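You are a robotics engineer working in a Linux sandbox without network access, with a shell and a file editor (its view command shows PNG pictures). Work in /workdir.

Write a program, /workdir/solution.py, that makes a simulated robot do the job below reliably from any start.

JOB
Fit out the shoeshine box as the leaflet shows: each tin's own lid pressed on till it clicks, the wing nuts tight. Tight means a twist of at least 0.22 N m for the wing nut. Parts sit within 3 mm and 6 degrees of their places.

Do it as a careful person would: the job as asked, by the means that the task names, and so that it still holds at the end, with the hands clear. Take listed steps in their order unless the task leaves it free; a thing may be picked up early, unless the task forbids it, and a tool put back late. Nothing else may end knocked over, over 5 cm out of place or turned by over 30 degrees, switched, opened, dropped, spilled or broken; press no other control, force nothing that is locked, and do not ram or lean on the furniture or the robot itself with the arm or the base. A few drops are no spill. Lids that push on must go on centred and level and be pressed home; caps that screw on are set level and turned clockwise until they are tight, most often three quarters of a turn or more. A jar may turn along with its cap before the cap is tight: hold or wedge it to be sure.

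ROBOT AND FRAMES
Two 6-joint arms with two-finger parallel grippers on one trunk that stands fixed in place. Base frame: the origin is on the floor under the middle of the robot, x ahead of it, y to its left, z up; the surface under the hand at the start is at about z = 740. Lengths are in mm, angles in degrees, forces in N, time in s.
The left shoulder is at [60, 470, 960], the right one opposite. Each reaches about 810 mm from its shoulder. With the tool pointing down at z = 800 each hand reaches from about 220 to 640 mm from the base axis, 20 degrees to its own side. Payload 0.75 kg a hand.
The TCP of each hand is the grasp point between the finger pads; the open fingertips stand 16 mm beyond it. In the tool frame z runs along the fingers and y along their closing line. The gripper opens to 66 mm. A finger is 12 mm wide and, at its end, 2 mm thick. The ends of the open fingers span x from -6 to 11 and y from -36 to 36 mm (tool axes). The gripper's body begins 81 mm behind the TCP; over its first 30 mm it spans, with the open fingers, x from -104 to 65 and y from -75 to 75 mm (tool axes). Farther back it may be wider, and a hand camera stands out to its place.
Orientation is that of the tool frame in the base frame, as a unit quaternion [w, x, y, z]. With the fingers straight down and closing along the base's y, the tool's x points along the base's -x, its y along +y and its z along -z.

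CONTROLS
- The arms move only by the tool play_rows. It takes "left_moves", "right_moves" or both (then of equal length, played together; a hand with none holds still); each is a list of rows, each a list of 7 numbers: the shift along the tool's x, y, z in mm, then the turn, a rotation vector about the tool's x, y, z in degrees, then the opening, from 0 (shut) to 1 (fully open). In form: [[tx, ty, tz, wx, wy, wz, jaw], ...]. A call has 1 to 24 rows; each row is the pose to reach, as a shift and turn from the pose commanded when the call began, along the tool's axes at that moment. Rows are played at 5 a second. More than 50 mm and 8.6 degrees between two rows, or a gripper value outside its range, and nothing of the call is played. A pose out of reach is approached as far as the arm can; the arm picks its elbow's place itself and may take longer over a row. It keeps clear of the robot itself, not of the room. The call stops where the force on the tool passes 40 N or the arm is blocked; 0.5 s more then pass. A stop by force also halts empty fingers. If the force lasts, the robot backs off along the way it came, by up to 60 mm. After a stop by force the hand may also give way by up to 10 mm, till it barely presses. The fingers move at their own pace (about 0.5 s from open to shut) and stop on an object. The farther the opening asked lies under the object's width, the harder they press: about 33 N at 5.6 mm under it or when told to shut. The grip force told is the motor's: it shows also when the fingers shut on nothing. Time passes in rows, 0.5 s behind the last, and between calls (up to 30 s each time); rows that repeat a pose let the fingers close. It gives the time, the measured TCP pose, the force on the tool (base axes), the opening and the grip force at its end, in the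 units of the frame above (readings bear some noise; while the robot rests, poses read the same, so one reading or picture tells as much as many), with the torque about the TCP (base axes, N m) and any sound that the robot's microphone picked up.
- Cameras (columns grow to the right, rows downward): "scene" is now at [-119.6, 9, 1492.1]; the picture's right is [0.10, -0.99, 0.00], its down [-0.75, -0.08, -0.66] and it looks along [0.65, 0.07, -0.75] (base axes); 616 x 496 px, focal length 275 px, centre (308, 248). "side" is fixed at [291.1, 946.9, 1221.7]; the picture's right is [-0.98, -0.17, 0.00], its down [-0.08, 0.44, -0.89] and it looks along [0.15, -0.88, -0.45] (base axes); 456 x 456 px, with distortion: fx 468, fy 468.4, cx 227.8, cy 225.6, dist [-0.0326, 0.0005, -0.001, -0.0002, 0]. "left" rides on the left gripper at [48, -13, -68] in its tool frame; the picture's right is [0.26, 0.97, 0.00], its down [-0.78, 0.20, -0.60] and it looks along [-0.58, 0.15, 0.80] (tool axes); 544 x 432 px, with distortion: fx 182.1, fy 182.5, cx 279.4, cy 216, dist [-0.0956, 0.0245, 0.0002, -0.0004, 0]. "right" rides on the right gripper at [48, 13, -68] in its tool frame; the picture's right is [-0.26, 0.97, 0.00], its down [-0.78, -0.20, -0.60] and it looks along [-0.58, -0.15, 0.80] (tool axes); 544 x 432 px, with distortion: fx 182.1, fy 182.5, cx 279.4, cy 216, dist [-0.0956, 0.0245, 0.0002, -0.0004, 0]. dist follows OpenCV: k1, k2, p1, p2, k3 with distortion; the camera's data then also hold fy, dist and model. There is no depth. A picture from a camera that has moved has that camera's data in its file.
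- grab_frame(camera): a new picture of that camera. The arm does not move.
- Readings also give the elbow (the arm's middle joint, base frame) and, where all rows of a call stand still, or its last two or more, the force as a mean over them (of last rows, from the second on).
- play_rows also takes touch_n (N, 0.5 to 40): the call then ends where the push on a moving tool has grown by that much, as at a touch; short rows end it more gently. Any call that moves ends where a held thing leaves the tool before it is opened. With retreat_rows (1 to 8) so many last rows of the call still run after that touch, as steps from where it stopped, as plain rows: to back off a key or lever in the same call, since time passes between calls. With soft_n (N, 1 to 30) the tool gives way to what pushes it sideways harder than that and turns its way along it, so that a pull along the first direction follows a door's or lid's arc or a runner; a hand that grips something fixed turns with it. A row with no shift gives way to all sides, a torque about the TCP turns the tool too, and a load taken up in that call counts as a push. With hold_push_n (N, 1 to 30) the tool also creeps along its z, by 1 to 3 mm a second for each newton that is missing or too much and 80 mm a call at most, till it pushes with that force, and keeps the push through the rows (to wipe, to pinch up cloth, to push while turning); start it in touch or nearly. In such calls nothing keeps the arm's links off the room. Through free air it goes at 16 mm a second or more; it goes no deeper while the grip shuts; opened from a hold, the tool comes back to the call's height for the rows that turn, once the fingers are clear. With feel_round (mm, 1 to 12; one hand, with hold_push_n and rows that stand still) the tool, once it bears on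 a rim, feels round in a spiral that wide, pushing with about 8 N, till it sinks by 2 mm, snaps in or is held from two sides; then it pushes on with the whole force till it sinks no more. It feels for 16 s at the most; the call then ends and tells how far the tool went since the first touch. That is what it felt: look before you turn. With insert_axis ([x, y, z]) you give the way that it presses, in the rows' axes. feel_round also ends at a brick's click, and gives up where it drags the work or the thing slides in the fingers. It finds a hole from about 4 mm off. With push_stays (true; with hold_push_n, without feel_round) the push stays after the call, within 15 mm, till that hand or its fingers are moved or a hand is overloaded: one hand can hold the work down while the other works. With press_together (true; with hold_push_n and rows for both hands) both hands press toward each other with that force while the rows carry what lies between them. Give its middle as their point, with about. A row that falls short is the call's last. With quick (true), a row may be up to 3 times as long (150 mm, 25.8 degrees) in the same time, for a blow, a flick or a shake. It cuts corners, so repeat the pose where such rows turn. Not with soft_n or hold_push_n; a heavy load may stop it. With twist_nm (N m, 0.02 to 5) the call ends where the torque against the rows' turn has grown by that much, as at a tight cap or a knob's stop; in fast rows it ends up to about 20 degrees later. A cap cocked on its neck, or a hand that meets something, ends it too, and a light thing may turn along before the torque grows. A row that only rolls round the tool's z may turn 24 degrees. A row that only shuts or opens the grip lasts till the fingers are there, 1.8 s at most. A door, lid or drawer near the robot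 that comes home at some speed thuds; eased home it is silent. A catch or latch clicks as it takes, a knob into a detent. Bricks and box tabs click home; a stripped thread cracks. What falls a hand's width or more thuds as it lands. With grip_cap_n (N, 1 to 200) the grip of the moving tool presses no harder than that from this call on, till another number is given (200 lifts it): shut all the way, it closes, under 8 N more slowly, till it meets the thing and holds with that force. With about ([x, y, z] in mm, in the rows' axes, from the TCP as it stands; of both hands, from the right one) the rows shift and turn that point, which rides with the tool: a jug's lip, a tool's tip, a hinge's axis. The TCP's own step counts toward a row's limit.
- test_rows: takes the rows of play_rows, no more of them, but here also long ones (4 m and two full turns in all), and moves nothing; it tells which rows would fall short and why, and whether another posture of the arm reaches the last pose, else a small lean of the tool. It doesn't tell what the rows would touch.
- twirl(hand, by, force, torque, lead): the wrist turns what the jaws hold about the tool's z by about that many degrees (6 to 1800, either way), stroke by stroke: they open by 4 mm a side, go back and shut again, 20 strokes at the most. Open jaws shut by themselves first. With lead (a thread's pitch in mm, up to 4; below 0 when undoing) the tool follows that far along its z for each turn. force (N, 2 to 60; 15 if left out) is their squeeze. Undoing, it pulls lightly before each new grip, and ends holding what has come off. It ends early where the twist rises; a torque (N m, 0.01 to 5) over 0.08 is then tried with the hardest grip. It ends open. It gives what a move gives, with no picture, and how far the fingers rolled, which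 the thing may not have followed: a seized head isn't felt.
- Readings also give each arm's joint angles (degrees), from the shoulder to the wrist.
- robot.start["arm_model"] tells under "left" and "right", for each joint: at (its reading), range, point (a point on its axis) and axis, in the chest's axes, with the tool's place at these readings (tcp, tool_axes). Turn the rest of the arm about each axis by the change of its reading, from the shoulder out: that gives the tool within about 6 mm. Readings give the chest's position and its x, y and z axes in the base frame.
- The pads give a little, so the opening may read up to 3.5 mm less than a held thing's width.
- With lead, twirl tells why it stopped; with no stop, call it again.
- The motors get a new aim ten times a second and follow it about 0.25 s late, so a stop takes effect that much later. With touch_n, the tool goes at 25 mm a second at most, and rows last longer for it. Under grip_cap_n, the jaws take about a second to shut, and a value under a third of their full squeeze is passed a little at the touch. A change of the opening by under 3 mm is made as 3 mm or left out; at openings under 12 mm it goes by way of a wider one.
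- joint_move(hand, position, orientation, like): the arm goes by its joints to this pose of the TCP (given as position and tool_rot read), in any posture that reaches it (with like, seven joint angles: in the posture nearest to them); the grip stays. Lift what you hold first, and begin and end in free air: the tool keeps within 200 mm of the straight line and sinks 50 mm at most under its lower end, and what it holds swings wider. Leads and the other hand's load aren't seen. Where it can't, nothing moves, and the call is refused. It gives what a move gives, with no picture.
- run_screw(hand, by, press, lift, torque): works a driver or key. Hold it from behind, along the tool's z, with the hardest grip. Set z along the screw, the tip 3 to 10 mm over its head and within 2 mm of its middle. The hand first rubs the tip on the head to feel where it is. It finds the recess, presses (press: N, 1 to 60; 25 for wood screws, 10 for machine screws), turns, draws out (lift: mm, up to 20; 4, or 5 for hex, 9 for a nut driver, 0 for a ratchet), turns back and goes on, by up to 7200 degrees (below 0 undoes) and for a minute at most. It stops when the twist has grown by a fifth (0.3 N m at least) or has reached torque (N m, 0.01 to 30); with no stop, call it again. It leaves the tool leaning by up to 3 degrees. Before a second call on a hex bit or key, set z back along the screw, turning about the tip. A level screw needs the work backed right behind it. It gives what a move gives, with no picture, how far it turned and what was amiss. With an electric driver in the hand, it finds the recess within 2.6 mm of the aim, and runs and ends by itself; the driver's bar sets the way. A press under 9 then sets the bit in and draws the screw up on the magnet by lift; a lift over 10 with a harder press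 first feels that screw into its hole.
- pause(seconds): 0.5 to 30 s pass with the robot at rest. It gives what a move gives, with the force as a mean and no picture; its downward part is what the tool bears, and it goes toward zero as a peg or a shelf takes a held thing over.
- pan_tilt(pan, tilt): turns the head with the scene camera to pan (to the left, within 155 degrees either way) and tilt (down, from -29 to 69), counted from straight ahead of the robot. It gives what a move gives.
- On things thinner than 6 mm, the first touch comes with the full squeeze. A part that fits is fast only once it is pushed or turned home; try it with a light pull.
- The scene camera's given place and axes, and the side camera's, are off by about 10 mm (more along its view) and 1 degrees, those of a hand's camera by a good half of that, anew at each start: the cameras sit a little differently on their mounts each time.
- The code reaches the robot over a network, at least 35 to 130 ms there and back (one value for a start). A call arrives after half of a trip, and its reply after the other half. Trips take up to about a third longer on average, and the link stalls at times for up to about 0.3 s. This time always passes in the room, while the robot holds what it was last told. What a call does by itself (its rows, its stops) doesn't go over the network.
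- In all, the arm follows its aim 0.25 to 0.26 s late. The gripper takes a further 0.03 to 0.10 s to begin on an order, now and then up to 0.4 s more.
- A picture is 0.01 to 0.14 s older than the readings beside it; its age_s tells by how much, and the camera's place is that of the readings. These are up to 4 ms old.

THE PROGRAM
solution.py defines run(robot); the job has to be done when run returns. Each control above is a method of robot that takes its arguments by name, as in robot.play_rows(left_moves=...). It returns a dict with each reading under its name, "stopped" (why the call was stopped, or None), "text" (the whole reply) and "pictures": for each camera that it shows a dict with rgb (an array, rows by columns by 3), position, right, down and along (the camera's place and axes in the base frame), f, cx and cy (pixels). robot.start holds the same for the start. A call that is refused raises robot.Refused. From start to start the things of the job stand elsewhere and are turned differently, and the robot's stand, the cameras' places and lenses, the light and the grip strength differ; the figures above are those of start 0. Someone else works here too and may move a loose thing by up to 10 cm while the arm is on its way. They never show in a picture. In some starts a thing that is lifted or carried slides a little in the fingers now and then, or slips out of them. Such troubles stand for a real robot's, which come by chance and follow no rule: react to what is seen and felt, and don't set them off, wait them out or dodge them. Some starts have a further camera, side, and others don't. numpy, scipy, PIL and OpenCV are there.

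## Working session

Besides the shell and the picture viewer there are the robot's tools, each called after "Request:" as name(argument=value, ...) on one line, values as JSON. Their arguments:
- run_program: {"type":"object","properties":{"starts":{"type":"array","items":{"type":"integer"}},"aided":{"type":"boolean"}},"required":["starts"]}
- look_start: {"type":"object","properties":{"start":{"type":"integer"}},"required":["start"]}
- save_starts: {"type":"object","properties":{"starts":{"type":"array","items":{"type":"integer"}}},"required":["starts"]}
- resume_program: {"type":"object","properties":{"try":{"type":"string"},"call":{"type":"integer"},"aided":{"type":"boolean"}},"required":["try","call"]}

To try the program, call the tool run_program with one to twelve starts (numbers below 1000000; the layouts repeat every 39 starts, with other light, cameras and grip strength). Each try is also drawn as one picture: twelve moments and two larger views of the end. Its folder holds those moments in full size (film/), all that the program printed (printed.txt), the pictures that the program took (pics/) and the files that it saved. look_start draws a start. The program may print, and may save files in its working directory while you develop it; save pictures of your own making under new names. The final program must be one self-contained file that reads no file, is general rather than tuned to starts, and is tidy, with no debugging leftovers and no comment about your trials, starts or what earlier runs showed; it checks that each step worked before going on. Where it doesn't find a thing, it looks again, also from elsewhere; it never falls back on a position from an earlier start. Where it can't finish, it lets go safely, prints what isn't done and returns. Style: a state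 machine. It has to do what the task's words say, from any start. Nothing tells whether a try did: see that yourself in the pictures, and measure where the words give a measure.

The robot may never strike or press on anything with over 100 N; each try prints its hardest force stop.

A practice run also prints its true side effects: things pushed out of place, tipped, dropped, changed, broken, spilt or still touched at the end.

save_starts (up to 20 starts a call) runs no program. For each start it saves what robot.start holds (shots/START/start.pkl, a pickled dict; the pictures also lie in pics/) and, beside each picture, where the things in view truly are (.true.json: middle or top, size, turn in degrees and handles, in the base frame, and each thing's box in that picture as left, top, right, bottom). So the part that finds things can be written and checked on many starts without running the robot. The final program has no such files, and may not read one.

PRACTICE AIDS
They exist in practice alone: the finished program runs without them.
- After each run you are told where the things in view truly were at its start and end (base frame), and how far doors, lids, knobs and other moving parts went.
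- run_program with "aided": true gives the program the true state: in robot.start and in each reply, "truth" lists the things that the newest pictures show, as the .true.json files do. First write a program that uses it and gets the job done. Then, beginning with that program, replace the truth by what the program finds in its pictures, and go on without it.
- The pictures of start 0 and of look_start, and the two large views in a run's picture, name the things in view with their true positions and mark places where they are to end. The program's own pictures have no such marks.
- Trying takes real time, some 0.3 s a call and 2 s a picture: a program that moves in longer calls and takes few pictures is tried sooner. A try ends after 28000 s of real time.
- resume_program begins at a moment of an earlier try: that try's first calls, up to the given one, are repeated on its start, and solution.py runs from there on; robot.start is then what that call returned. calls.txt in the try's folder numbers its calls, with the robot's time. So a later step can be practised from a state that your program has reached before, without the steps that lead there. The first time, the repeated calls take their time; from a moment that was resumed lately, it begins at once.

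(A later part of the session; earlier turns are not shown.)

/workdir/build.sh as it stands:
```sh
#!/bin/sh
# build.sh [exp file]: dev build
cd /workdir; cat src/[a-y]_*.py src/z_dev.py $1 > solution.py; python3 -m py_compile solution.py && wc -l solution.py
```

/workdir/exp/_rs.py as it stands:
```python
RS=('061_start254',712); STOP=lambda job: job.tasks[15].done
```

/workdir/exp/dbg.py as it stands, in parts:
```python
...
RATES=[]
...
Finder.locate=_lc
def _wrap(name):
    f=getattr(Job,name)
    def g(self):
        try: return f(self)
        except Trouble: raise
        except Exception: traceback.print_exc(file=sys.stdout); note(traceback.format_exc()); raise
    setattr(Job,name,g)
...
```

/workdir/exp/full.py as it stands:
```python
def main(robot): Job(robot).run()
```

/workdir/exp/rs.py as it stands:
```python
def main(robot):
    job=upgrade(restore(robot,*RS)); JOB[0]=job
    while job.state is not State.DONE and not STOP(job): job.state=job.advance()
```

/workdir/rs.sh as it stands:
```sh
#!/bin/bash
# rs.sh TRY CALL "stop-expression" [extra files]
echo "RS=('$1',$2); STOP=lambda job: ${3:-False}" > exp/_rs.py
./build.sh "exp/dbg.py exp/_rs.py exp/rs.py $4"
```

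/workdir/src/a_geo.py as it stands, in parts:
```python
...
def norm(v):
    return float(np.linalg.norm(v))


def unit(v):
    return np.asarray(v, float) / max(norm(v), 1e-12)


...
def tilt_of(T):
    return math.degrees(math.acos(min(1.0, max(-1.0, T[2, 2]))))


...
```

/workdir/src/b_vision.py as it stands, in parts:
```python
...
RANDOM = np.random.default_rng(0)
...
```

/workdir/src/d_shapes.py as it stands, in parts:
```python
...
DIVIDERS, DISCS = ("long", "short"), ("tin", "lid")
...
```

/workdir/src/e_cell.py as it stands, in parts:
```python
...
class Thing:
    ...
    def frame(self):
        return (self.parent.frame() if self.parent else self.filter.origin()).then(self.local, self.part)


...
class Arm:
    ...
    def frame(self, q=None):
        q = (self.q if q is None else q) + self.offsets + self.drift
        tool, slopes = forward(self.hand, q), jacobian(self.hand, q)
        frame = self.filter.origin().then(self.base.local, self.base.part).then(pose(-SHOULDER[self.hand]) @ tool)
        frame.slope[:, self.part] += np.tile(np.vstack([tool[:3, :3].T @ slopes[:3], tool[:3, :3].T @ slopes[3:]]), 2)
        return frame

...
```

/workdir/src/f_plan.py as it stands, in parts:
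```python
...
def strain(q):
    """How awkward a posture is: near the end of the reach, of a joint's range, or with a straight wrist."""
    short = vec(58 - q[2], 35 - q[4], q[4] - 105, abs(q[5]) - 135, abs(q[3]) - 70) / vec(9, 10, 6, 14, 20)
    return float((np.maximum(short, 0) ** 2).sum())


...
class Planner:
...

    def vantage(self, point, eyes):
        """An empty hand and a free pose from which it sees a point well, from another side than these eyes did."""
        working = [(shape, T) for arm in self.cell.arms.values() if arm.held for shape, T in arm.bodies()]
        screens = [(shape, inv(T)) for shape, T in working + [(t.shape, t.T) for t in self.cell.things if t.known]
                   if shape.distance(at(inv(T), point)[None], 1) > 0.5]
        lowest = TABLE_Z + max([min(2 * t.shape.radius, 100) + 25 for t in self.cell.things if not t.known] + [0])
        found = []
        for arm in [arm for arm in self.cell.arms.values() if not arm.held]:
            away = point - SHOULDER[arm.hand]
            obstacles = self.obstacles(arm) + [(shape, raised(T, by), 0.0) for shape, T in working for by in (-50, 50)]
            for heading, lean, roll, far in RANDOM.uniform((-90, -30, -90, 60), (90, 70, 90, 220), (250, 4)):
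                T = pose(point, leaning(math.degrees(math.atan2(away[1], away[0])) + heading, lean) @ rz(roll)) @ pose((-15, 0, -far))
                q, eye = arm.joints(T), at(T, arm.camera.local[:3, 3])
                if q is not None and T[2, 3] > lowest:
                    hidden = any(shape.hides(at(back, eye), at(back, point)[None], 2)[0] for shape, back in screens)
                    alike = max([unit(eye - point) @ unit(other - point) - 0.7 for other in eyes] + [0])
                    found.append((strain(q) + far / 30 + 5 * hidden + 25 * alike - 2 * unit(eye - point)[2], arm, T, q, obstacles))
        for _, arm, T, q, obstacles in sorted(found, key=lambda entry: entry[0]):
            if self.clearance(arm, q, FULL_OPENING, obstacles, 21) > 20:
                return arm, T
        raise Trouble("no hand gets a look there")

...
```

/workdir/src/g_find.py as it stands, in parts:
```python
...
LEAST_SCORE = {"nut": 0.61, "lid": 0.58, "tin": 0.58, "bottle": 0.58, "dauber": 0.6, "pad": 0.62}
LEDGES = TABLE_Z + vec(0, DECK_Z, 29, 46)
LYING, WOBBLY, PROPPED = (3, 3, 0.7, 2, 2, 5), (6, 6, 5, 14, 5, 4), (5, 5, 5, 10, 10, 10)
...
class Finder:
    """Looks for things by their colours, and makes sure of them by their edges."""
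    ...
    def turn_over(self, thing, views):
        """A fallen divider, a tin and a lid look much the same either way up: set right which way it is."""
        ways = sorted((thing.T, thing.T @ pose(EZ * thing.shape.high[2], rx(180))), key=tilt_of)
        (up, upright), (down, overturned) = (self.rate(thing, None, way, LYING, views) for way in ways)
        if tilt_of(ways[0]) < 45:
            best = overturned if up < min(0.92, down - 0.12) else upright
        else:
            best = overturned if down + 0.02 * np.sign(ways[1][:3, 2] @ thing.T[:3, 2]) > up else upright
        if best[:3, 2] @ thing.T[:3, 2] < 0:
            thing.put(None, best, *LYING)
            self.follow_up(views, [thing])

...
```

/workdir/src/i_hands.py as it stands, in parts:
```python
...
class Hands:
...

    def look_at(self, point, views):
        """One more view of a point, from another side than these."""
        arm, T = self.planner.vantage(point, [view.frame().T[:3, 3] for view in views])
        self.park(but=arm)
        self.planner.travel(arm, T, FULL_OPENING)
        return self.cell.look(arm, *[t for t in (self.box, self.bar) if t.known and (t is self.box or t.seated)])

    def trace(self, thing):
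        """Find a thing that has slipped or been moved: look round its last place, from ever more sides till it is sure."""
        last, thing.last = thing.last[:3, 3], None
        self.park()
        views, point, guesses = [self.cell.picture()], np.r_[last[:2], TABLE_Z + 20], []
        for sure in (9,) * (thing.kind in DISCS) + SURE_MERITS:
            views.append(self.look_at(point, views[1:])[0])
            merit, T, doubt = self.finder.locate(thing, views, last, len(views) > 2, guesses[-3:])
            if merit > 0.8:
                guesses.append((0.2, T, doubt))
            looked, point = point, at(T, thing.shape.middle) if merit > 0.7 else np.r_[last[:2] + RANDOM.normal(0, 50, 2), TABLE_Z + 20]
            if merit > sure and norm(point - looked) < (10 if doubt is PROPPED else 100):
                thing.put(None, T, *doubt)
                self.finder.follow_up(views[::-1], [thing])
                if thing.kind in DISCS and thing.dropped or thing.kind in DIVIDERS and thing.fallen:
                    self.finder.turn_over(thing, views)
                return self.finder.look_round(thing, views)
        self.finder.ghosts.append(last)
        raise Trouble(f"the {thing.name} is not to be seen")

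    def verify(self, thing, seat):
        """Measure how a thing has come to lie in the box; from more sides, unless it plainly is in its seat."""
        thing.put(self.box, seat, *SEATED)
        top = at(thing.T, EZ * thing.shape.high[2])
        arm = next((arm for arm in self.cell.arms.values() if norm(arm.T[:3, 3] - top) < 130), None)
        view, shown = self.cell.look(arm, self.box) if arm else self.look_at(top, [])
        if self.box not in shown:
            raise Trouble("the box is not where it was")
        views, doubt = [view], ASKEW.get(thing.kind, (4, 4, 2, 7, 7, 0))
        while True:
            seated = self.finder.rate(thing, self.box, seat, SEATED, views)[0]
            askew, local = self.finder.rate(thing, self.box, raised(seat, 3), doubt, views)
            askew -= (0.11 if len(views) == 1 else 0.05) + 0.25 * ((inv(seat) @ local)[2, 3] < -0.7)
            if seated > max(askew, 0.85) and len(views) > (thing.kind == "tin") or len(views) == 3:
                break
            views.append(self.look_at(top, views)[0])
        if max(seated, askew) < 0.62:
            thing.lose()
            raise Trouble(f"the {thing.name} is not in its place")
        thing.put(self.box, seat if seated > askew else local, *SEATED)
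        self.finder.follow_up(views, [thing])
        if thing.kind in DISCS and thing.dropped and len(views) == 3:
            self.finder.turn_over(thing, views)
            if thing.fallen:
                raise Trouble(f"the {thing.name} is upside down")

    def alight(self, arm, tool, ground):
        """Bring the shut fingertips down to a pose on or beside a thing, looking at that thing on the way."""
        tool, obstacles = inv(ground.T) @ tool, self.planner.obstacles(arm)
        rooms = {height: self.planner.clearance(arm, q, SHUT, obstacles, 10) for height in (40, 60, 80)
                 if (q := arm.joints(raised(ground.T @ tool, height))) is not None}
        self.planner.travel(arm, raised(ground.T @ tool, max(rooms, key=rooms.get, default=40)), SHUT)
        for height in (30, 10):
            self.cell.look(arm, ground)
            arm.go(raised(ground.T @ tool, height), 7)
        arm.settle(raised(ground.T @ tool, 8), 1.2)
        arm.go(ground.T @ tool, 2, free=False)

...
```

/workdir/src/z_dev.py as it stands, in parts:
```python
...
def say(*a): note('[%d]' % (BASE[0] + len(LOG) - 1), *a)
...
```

```bash
cd /workdir && cat > tmp/e1.py <<'EOF'
from tmp.ed import *
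sub('f_plan','''    def vantage(self, point, eyes):
        """An empty hand and a free pose from which it sees a point well, from another side than these eyes did."""''',
'''    def vantage(self, point, eyes, close=False):
        """An empty hand and a free pose from which it sees a point well, from another side than these eyes did.

        A close look is taken from near by and aslant.
        """''')
sub('f_plan','''            for heading, lean, roll, far in RANDOM.uniform((-90, -30, -90, 60), (90, 70, 90, 220), (250, 4)):
''','''            for heading, lean, roll, far in RANDOM.uniform((-90, -30, -90, 60), (90, 70, 90, 110 if close else 220), (250, 4)):
''')
sub('f_plan','''                    found.append((strain(q) + far / 30 + 5 * hidden + 25 * alike - 2 * unit(eye - point)[2], arm, T, q, obstacles))
''','''                    steep = unit(eye - point)[2]
                    cost = far / 6 + 300 * (steep - 0.75) ** 2 + 15 * hidden if close else far / 30 - 2 * steep + 5 * hidden
                    found.append((strain(q) + cost + 25 * alike, arm, T, q, obstacles))
''')
sub('i_hands','''    def look_at(self, point, views):
        """One more view of a point, from another side than these."""
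        arm, T = self.planner.vantage(point, [view.frame().T[:3, 3] for view in views])''','''    def look_at(self, point, views, close=False):
        """One more view of a point, from another side than these."""
        arm, T = self.planner.vantage(point, [view.frame().T[:3, 3] for view in views], close)''')
sub('i_hands','''                if thing.kind in DISCS and thing.dropped or thing.kind in DIVIDERS and thing.fallen:
                    self.finder.turn_over(thing, views)
''','''                if thing.kind in DISCS and thing.dropped:
                    self.finder.turn_over(thing, self.close_ups(thing))
                elif thing.kind in DIVIDERS and thing.fallen:
                    self.finder.turn_over(thing, views)
''')
sub('i_hands','''    def trace(self, thing):''','''    def close_ups(self, thing):
        views = []
        for _ in range(2):
            views.append(self.look_at(thing.middle, views, True)[0])
        return views

    def trace(self, thing):''')
cut('i_hands','''        if thing.kind in DISCS and thing.dropped and len(views) == 3:''','''
    def alight(''','')
sub('g_find','''            best = overturned if up < min(0.92, down - 0.12) else upright
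''','''            best = overturned if down > up + FLIP_MARGIN[thing.kind] else upright
''')
sub('g_find','''        if tilt_of(ways[0]) < 45:
''','''        if tilt_of(ways[0]) < 45 and thing.kind in DISCS:
''')
sub('g_find','''LEDGES = ''','''FLIP_MARGIN = {"tin": 0.03, "lid": 0.14}
LEDGES = ''')
sub('exp/dbg.py',"def _wrap(name):","""_to=Finder.turn_over
def _tov(self,thing,views):
    del RATES[:]; _to(self,thing,views); say('  turn_over',thing.name,' '.join('%.2f'%r for r in RATES),'tilt %.0f'%tilt_of(thing.T),[(round(norm(v.frame().T[:3,3]-thing.middle)),round(math.degrees(math.acos(unit(v.frame().T[:3,3]-thing.middle)[2])))) for v in views])
Finder.turn_over=_tov
def _wrap(name):""")
EOF
./py tmp/e1.py; sed -n '/def verify/,/def alight/p' src/i_hands.py | tail -8; ./rs.sh 061_start250 321 "job.tasks[5].done"
```

```text
            views.append(self.look_at(top, views)[0])
        if max(seated, askew) < 0.62:
            thing.lose()
            raise Trouble(f"the {thing.name} is not in its place")
        thing.put(self.box, seat if seated > askew else local, *SEATED)
        self.finder.follow_up(views, [thing])

    def alight(self, arm, tool, ground):
3455 solution.py
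```

Request:
resume_program(try="061_start250", call=321, aided=true)

```text
start 250: the program ran to its end; ended at 670 s after 55 calls; force stops 0; side effects: none; picture: runs/064_start250/film.png
truly, at the start (base frame, mm): shoeshine box middle [492.0, 50.0, 815.0], turned -90.0 degrees; long divider middle [473.0, -178.0, 764.0], turned -8.0 degrees; short divider middle [468.0, -220.0, 764.0], turned -8.0 degrees; short divider middle [462.0, -262.0, 764.0], turned -8.0 degrees; small black polish tin middle [420.0, 395.0, 751.0], turned -170.0 degrees; small brown polish tin middle [436.0, 532.0, 751.0], turned -154.0 degrees; small neutral polish tin middle [384.0, 294.0, 751.0], turned 156.0 degrees; blue-capped bottle middle [470.0, 290.0, 784.0], turned -160.0 degrees; red-capped bottle middle [318.0, 423.0, 784.0], turned 143.0 degrees; round dauber middle [619.0, -276.0, 782.0], turned -160.0 degrees; round dauber middle [612.0, -86.0, 782.0], turned -138.0 degrees; footrest bar middle [285.0, 21.0, 748.0], turned -90.0 degrees; rubber-topped foot pad middle [710.0, -412.0, 753.0], turned -72.0 degrees; black tin lid middle [316.0, 540.0, 745.0], turned 52.0 degrees; brown tin lid middle [633.0, 345.0, 745.0], turned 119.0 degrees; neutral tin lid middle [520.0, 399.0, 745.0], turned 23.0 degrees
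truly, at the end (base frame, mm): shoeshine box middle [439.0, 62.0, 815.0], turned -95.0 degrees; long divider middle [439.0, 61.0, 770.0], turned 85.0 degrees; short divider middle [442.0, 108.0, 770.0], turned -5.0 degrees; short divider middle [435.0, 15.0, 770.0], turned -5.0 degrees; small black polish tin middle [407.0, 160.0, 756.0], turned 34.0 degrees; small brown polish tin middle [400.0, 64.0, 756.0], turned 23.0 degrees; small neutral polish tin middle [393.0, -31.0, 756.0], turned 37.0 degrees; blue-capped bottle middle [470.0, 290.0, 784.0], turned -160.0 degrees; red-capped bottle middle [318.0, 423.0, 784.0], turned 143.0 degrees; round dauber middle [619.0, -276.0, 782.0], turned -160.0 degrees; round dauber middle [612.0, -86.0, 782.0], turned -138.0 degrees; footrest bar middle [285.0, 21.0, 748.0], turned -90.0 degrees; rubber-topped foot pad middle [710.0, -412.0, 753.0], turned -72.0 degrees; black tin lid middle [316.0, 540.0, 745.0], turned 52.0 degrees; brown tin lid middle [633.0, 345.0, 745.0], turned 119.0 degrees; neutral tin lid middle [520.0, 399.0, 745.0], turned 23.0 degrees
[376] calls 56 real 94 cpu 25
```

```bash
cd /workdir && grep -v " look " runs/064_start250/trace.txt | cut -c1-200 | head -50
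```

```text
== [321-321] t557 cpu0 RECOVER -> LOOK_OVER 
== [321-323] t562 cpu0 LOOK_OVER -> PLAN missing ['neutral tin']
== [323-323] t562 cpu0 PLAN -> TRACE 
[326]   locate neutral tin 2 merit 1.20 (459.5 543.4 750.6) tilt 179 yaw 25 (3, 3, 0.7, 2, 2, 5) cpu 2 true [([457.0, 547.0, 751.0], 180)]
[329]   locate neutral tin 3 merit 1.35 (458.6 543.7 751.4) tilt 178 yaw 160 (3, 3, 0.7, 2, 2, 5) cpu 8 true [([457.0, 547.0, 751.0], 180)]
[333]   turn_over neutral tin 0.80 0.98 tilt 178 [(137, 42), (128, 36)]
== [323-333] t592 cpu12 TRACE -> LOOK_OVER 
== [333-335] t596 cpu0 LOOK_OVER -> PLAN 
== [335-335] t596 cpu1 PLAN -> APPROACH neutral tin at (458.9 543.5 762.4) -> None left cost 0.0 lean 180 drop None
== [335-338] t604 cpu0 APPROACH -> PICK 
== [338-344] t610 cpu0 PICK -> PLAN 
== [344-344] t610 cpu0 PLAN -> HAND_OVER 
== [344-362] t648 cpu8 HAND_OVER -> PLAN 
== [362-362] t648 cpu0 PLAN -> INSERT 
== [362-373] t664 cpu1 INSERT -> VERIFY 
[376]   verify tin 0.89 1.18 0.94 1.00 d (0.7 0.5 -0.1 0.1 -0.0 -0.0)
== [373-376] t670 cpu1 VERIFY -> CHECK (0.9 -0.1 0.1) true in box (96.7 -37.7 5.0) tilt 0
== [376-376] t670 cpu0 CHECK -> LOOK_OVER 
>>> calls 56 real 94 cpu 25
```

```bash
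cd /workdir && ./rs.sh 061_start257 286 "job.tasks[6].done"
```

```text
3455 solution.py
```

Request:
resume_program(try="061_start257", call=286, aided=true)

```text
start 257: the program ran to its end; ended at 585 s after 58 calls; force stops 0; side effects: none; picture: runs/065_start257/film.png
truly, at the start (base frame, mm): shoeshine box middle [578.0, 71.0, 815.0], turned 77.0 degrees; long divider middle [472.0, -189.0, 764.0], turned -7.0 degrees; short divider middle [467.0, -230.0, 764.0], turned -7.0 degrees; short divider middle [462.0, -272.0, 764.0], turned -7.0 degrees; small black polish tin middle [578.0, 410.0, 751.0], turned 11.0 degrees; small brown polish tin middle [448.0, 483.0, 751.0], turned -29.0 degrees; small neutral polish tin middle [302.0, 374.0, 751.0], turned -16.0 degrees; blue-capped bottle middle [402.0, 384.0, 784.0], turned 76.0 degrees; red-capped bottle middle [472.0, 391.0, 784.0], turned 79.0 degrees; round dauber middle [595.0, -134.0, 782.0], turned -146.0 degrees; round dauber middle [650.0, -208.0, 782.0], turned 152.0 degrees; footrest bar middle [311.0, 25.0, 748.0], turned -97.0 degrees; rubber-topped foot pad middle [404.0, -391.0, 760.0], turned -5.0 degrees; black tin lid middle [564.0, 303.0, 745.0], turned -155.0 degrees; brown tin lid middle [451.0, 582.0, 745.0], turned 124.0 degrees; neutral tin lid middle [320.0, 256.0, 745.0], turned 105.0 degrees
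truly, at the end (base frame, mm): shoeshine box middle [428.0, 54.0, 815.0], turned 106.0 degrees; long divider middle [428.0, 54.0, 770.0], turned 106.0 degrees; short divider middle [415.0, 99.0, 770.0], turned 16.0 degrees; short divider middle [441.0, 9.0, 770.0], turned -164.0 degrees; small black polish tin middle [492.0, -28.0, 756.0], turned -50.0 degrees; small brown polish tin middle [466.0, 65.0, 756.0], turned 164.0 degrees; small neutral polish tin middle [439.0, 156.0, 756.0], turned -70.0 degrees; blue-capped bottle middle [402.0, 384.0, 784.0], turned 76.0 degrees; red-capped bottle middle [472.0, 391.0, 784.0], turned 79.0 degrees; round dauber middle [595.0, -134.0, 782.0], turned -146.0 degrees; round dauber middle [650.0, -208.0, 782.0], turned 152.0 degrees; footrest bar middle [401.0, -523.0, 748.0], turned 180.0 degrees; rubber-topped foot pad middle [404.0, -391.0, 760.0], turned -5.0 degrees; black tin lid middle [492.0, -28.0, 764.0], turned 131.0 degrees; brown tin lid middle [451.0, 582.0, 745.0], turned 124.0 degrees; neutral tin lid middle [320.0, 256.0, 745.0], turned 105.0 degrees
[344] calls 59 real 86 cpu 23
```

```bash
cd /workdir && cut -c1-160 runs/065_start257/trace.txt | head -30
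```

```text
== [286-286] t491 cpu7 PLAN -> APPROACH neutral tin at (301.3 372.9 740.0) -> box left cost 6.4 lean 15 drop 8
[288]   look l tin 0.49/71 d (0.1 -0.5 -0.0 -0.0 0.0 0.0)  w66.0
== [286-288] t500 cpu0 APPROACH -> PICK 
[290]   look l tin 0.58/75 d (-0.0 0.4 0.0 -0.0 0.0 0.0)  w66.0
[294]   look l tin 0.66/72 d (0.0 0.1 0.1 -0.3 0.7 0.0)  w53.5
== [288-294] t506 cpu0 PICK -> INSERT 
[296]   look l box 0.75/210 tin 0.64/72 d (0.3 -0.2 0.6 -0.3 -0.4 0.0) seat (-1.8 1.0 46.7) tilt 0.6 w53.5
[298]   look l box 0.77/147 tin 0.65/73 d (-0.1 -0.1 0.1 -0.2 0.5 0.0) seat (4.0 1.7 16.2) tilt 1.1 w53.5
[300]   look l box 0.77/143 tin 0.63/74 d (-0.1 -0.0 0.0 -0.1 0.4 0.0) seat (0.2 0.3 11.1) tilt 0.4 w53.5
== [294-303] t520 cpu2 INSERT -> VERIFY 
[304]   look l box 0.76/242 d (-0.0 -0.2 -0.0 0.0 0.0 0.0)  w57.4
[306]   look l box 0.69/265 d (-0.1 0.2 0.0 -0.0 0.0 0.1)  w66.0
[306]   verify tin 1.02 0.99 1.04 1.03 d (0.6 0.4 -0.0 -0.0 0.0 0.0)
== [303-306] t525 cpu2 VERIFY -> CHECK (0.8 -0.0 0.0) true in box (96.0 -39.0 5.0) tilt 0
== [306-306] t525 cpu0 CHECK -> LOOK_OVER 
== [306-308] t530 cpu0 LOOK_OVER -> PLAN 
== [308-308] t530 cpu3 PLAN -> APPROACH black lid at (564.5 300.7 740.0) -> box left cost 7.9 lean 30 drop 16
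[310]   look l box 0.80/18 lid 0.15/96W d (-0.0 -0.0 0.0 -0.0 0.0 0.0)  w66.0
[310]   refind [('black lid', '(561.7 240.7)')]
== [308-311] t541 cpu1 APPROACH -> PLAN 
== [311-311] t541 cpu3 PLAN -> APPROACH black lid at (561.7 240.7 740.0) -> box left cost 7.9 lean 30 drop 16
[314]   look l box - lid 0.84/104 d (0.4 0.5 -0.0 -0.0 -0.0 -0.0)  w66.0
== [311-314] t551 cpu0 APPROACH -> PICK 
[316]   look l lid 0.83/105 d (-0.1 0.1 0.0 0.0 -0.0 -0.0)  w66.0
[320]   look l lid 0.78/99 d (0.3 0.2 0.2 -0.2 -0.1 -0.0)  w56.4
== [314-320] t557 cpu0 PICK -> INSERT 
[323]   look l box 0.79/119 lid 0.71/99 d (0.2 0.0 -0.0 0.1 -0.1 0.0) seat (0.4 -2.0 45.5) tilt 0.2 w56.4
[325]   look l box 0.73/121 lid 0.84/98 d (-0.1 -0.0 -0.1 -0.0 0.4 -0.0) seat (0.6 -1.0 20.8) tilt 0.5 w56.4
[327]   look l box 0.73/116 lid 0.86/90 d (-0.0 -0.0 0.0 -0.0 -0.0 -0.0) seat (0.1 0.2 12.8) tilt 0.3 w56.4
== [320-330] t571 cpu2 INSERT -> VERIFY 
```

```bash
cd /workdir && ./build.sh "exp/dbg.py exp/full.py"
```

```text
3452 solution.py
```

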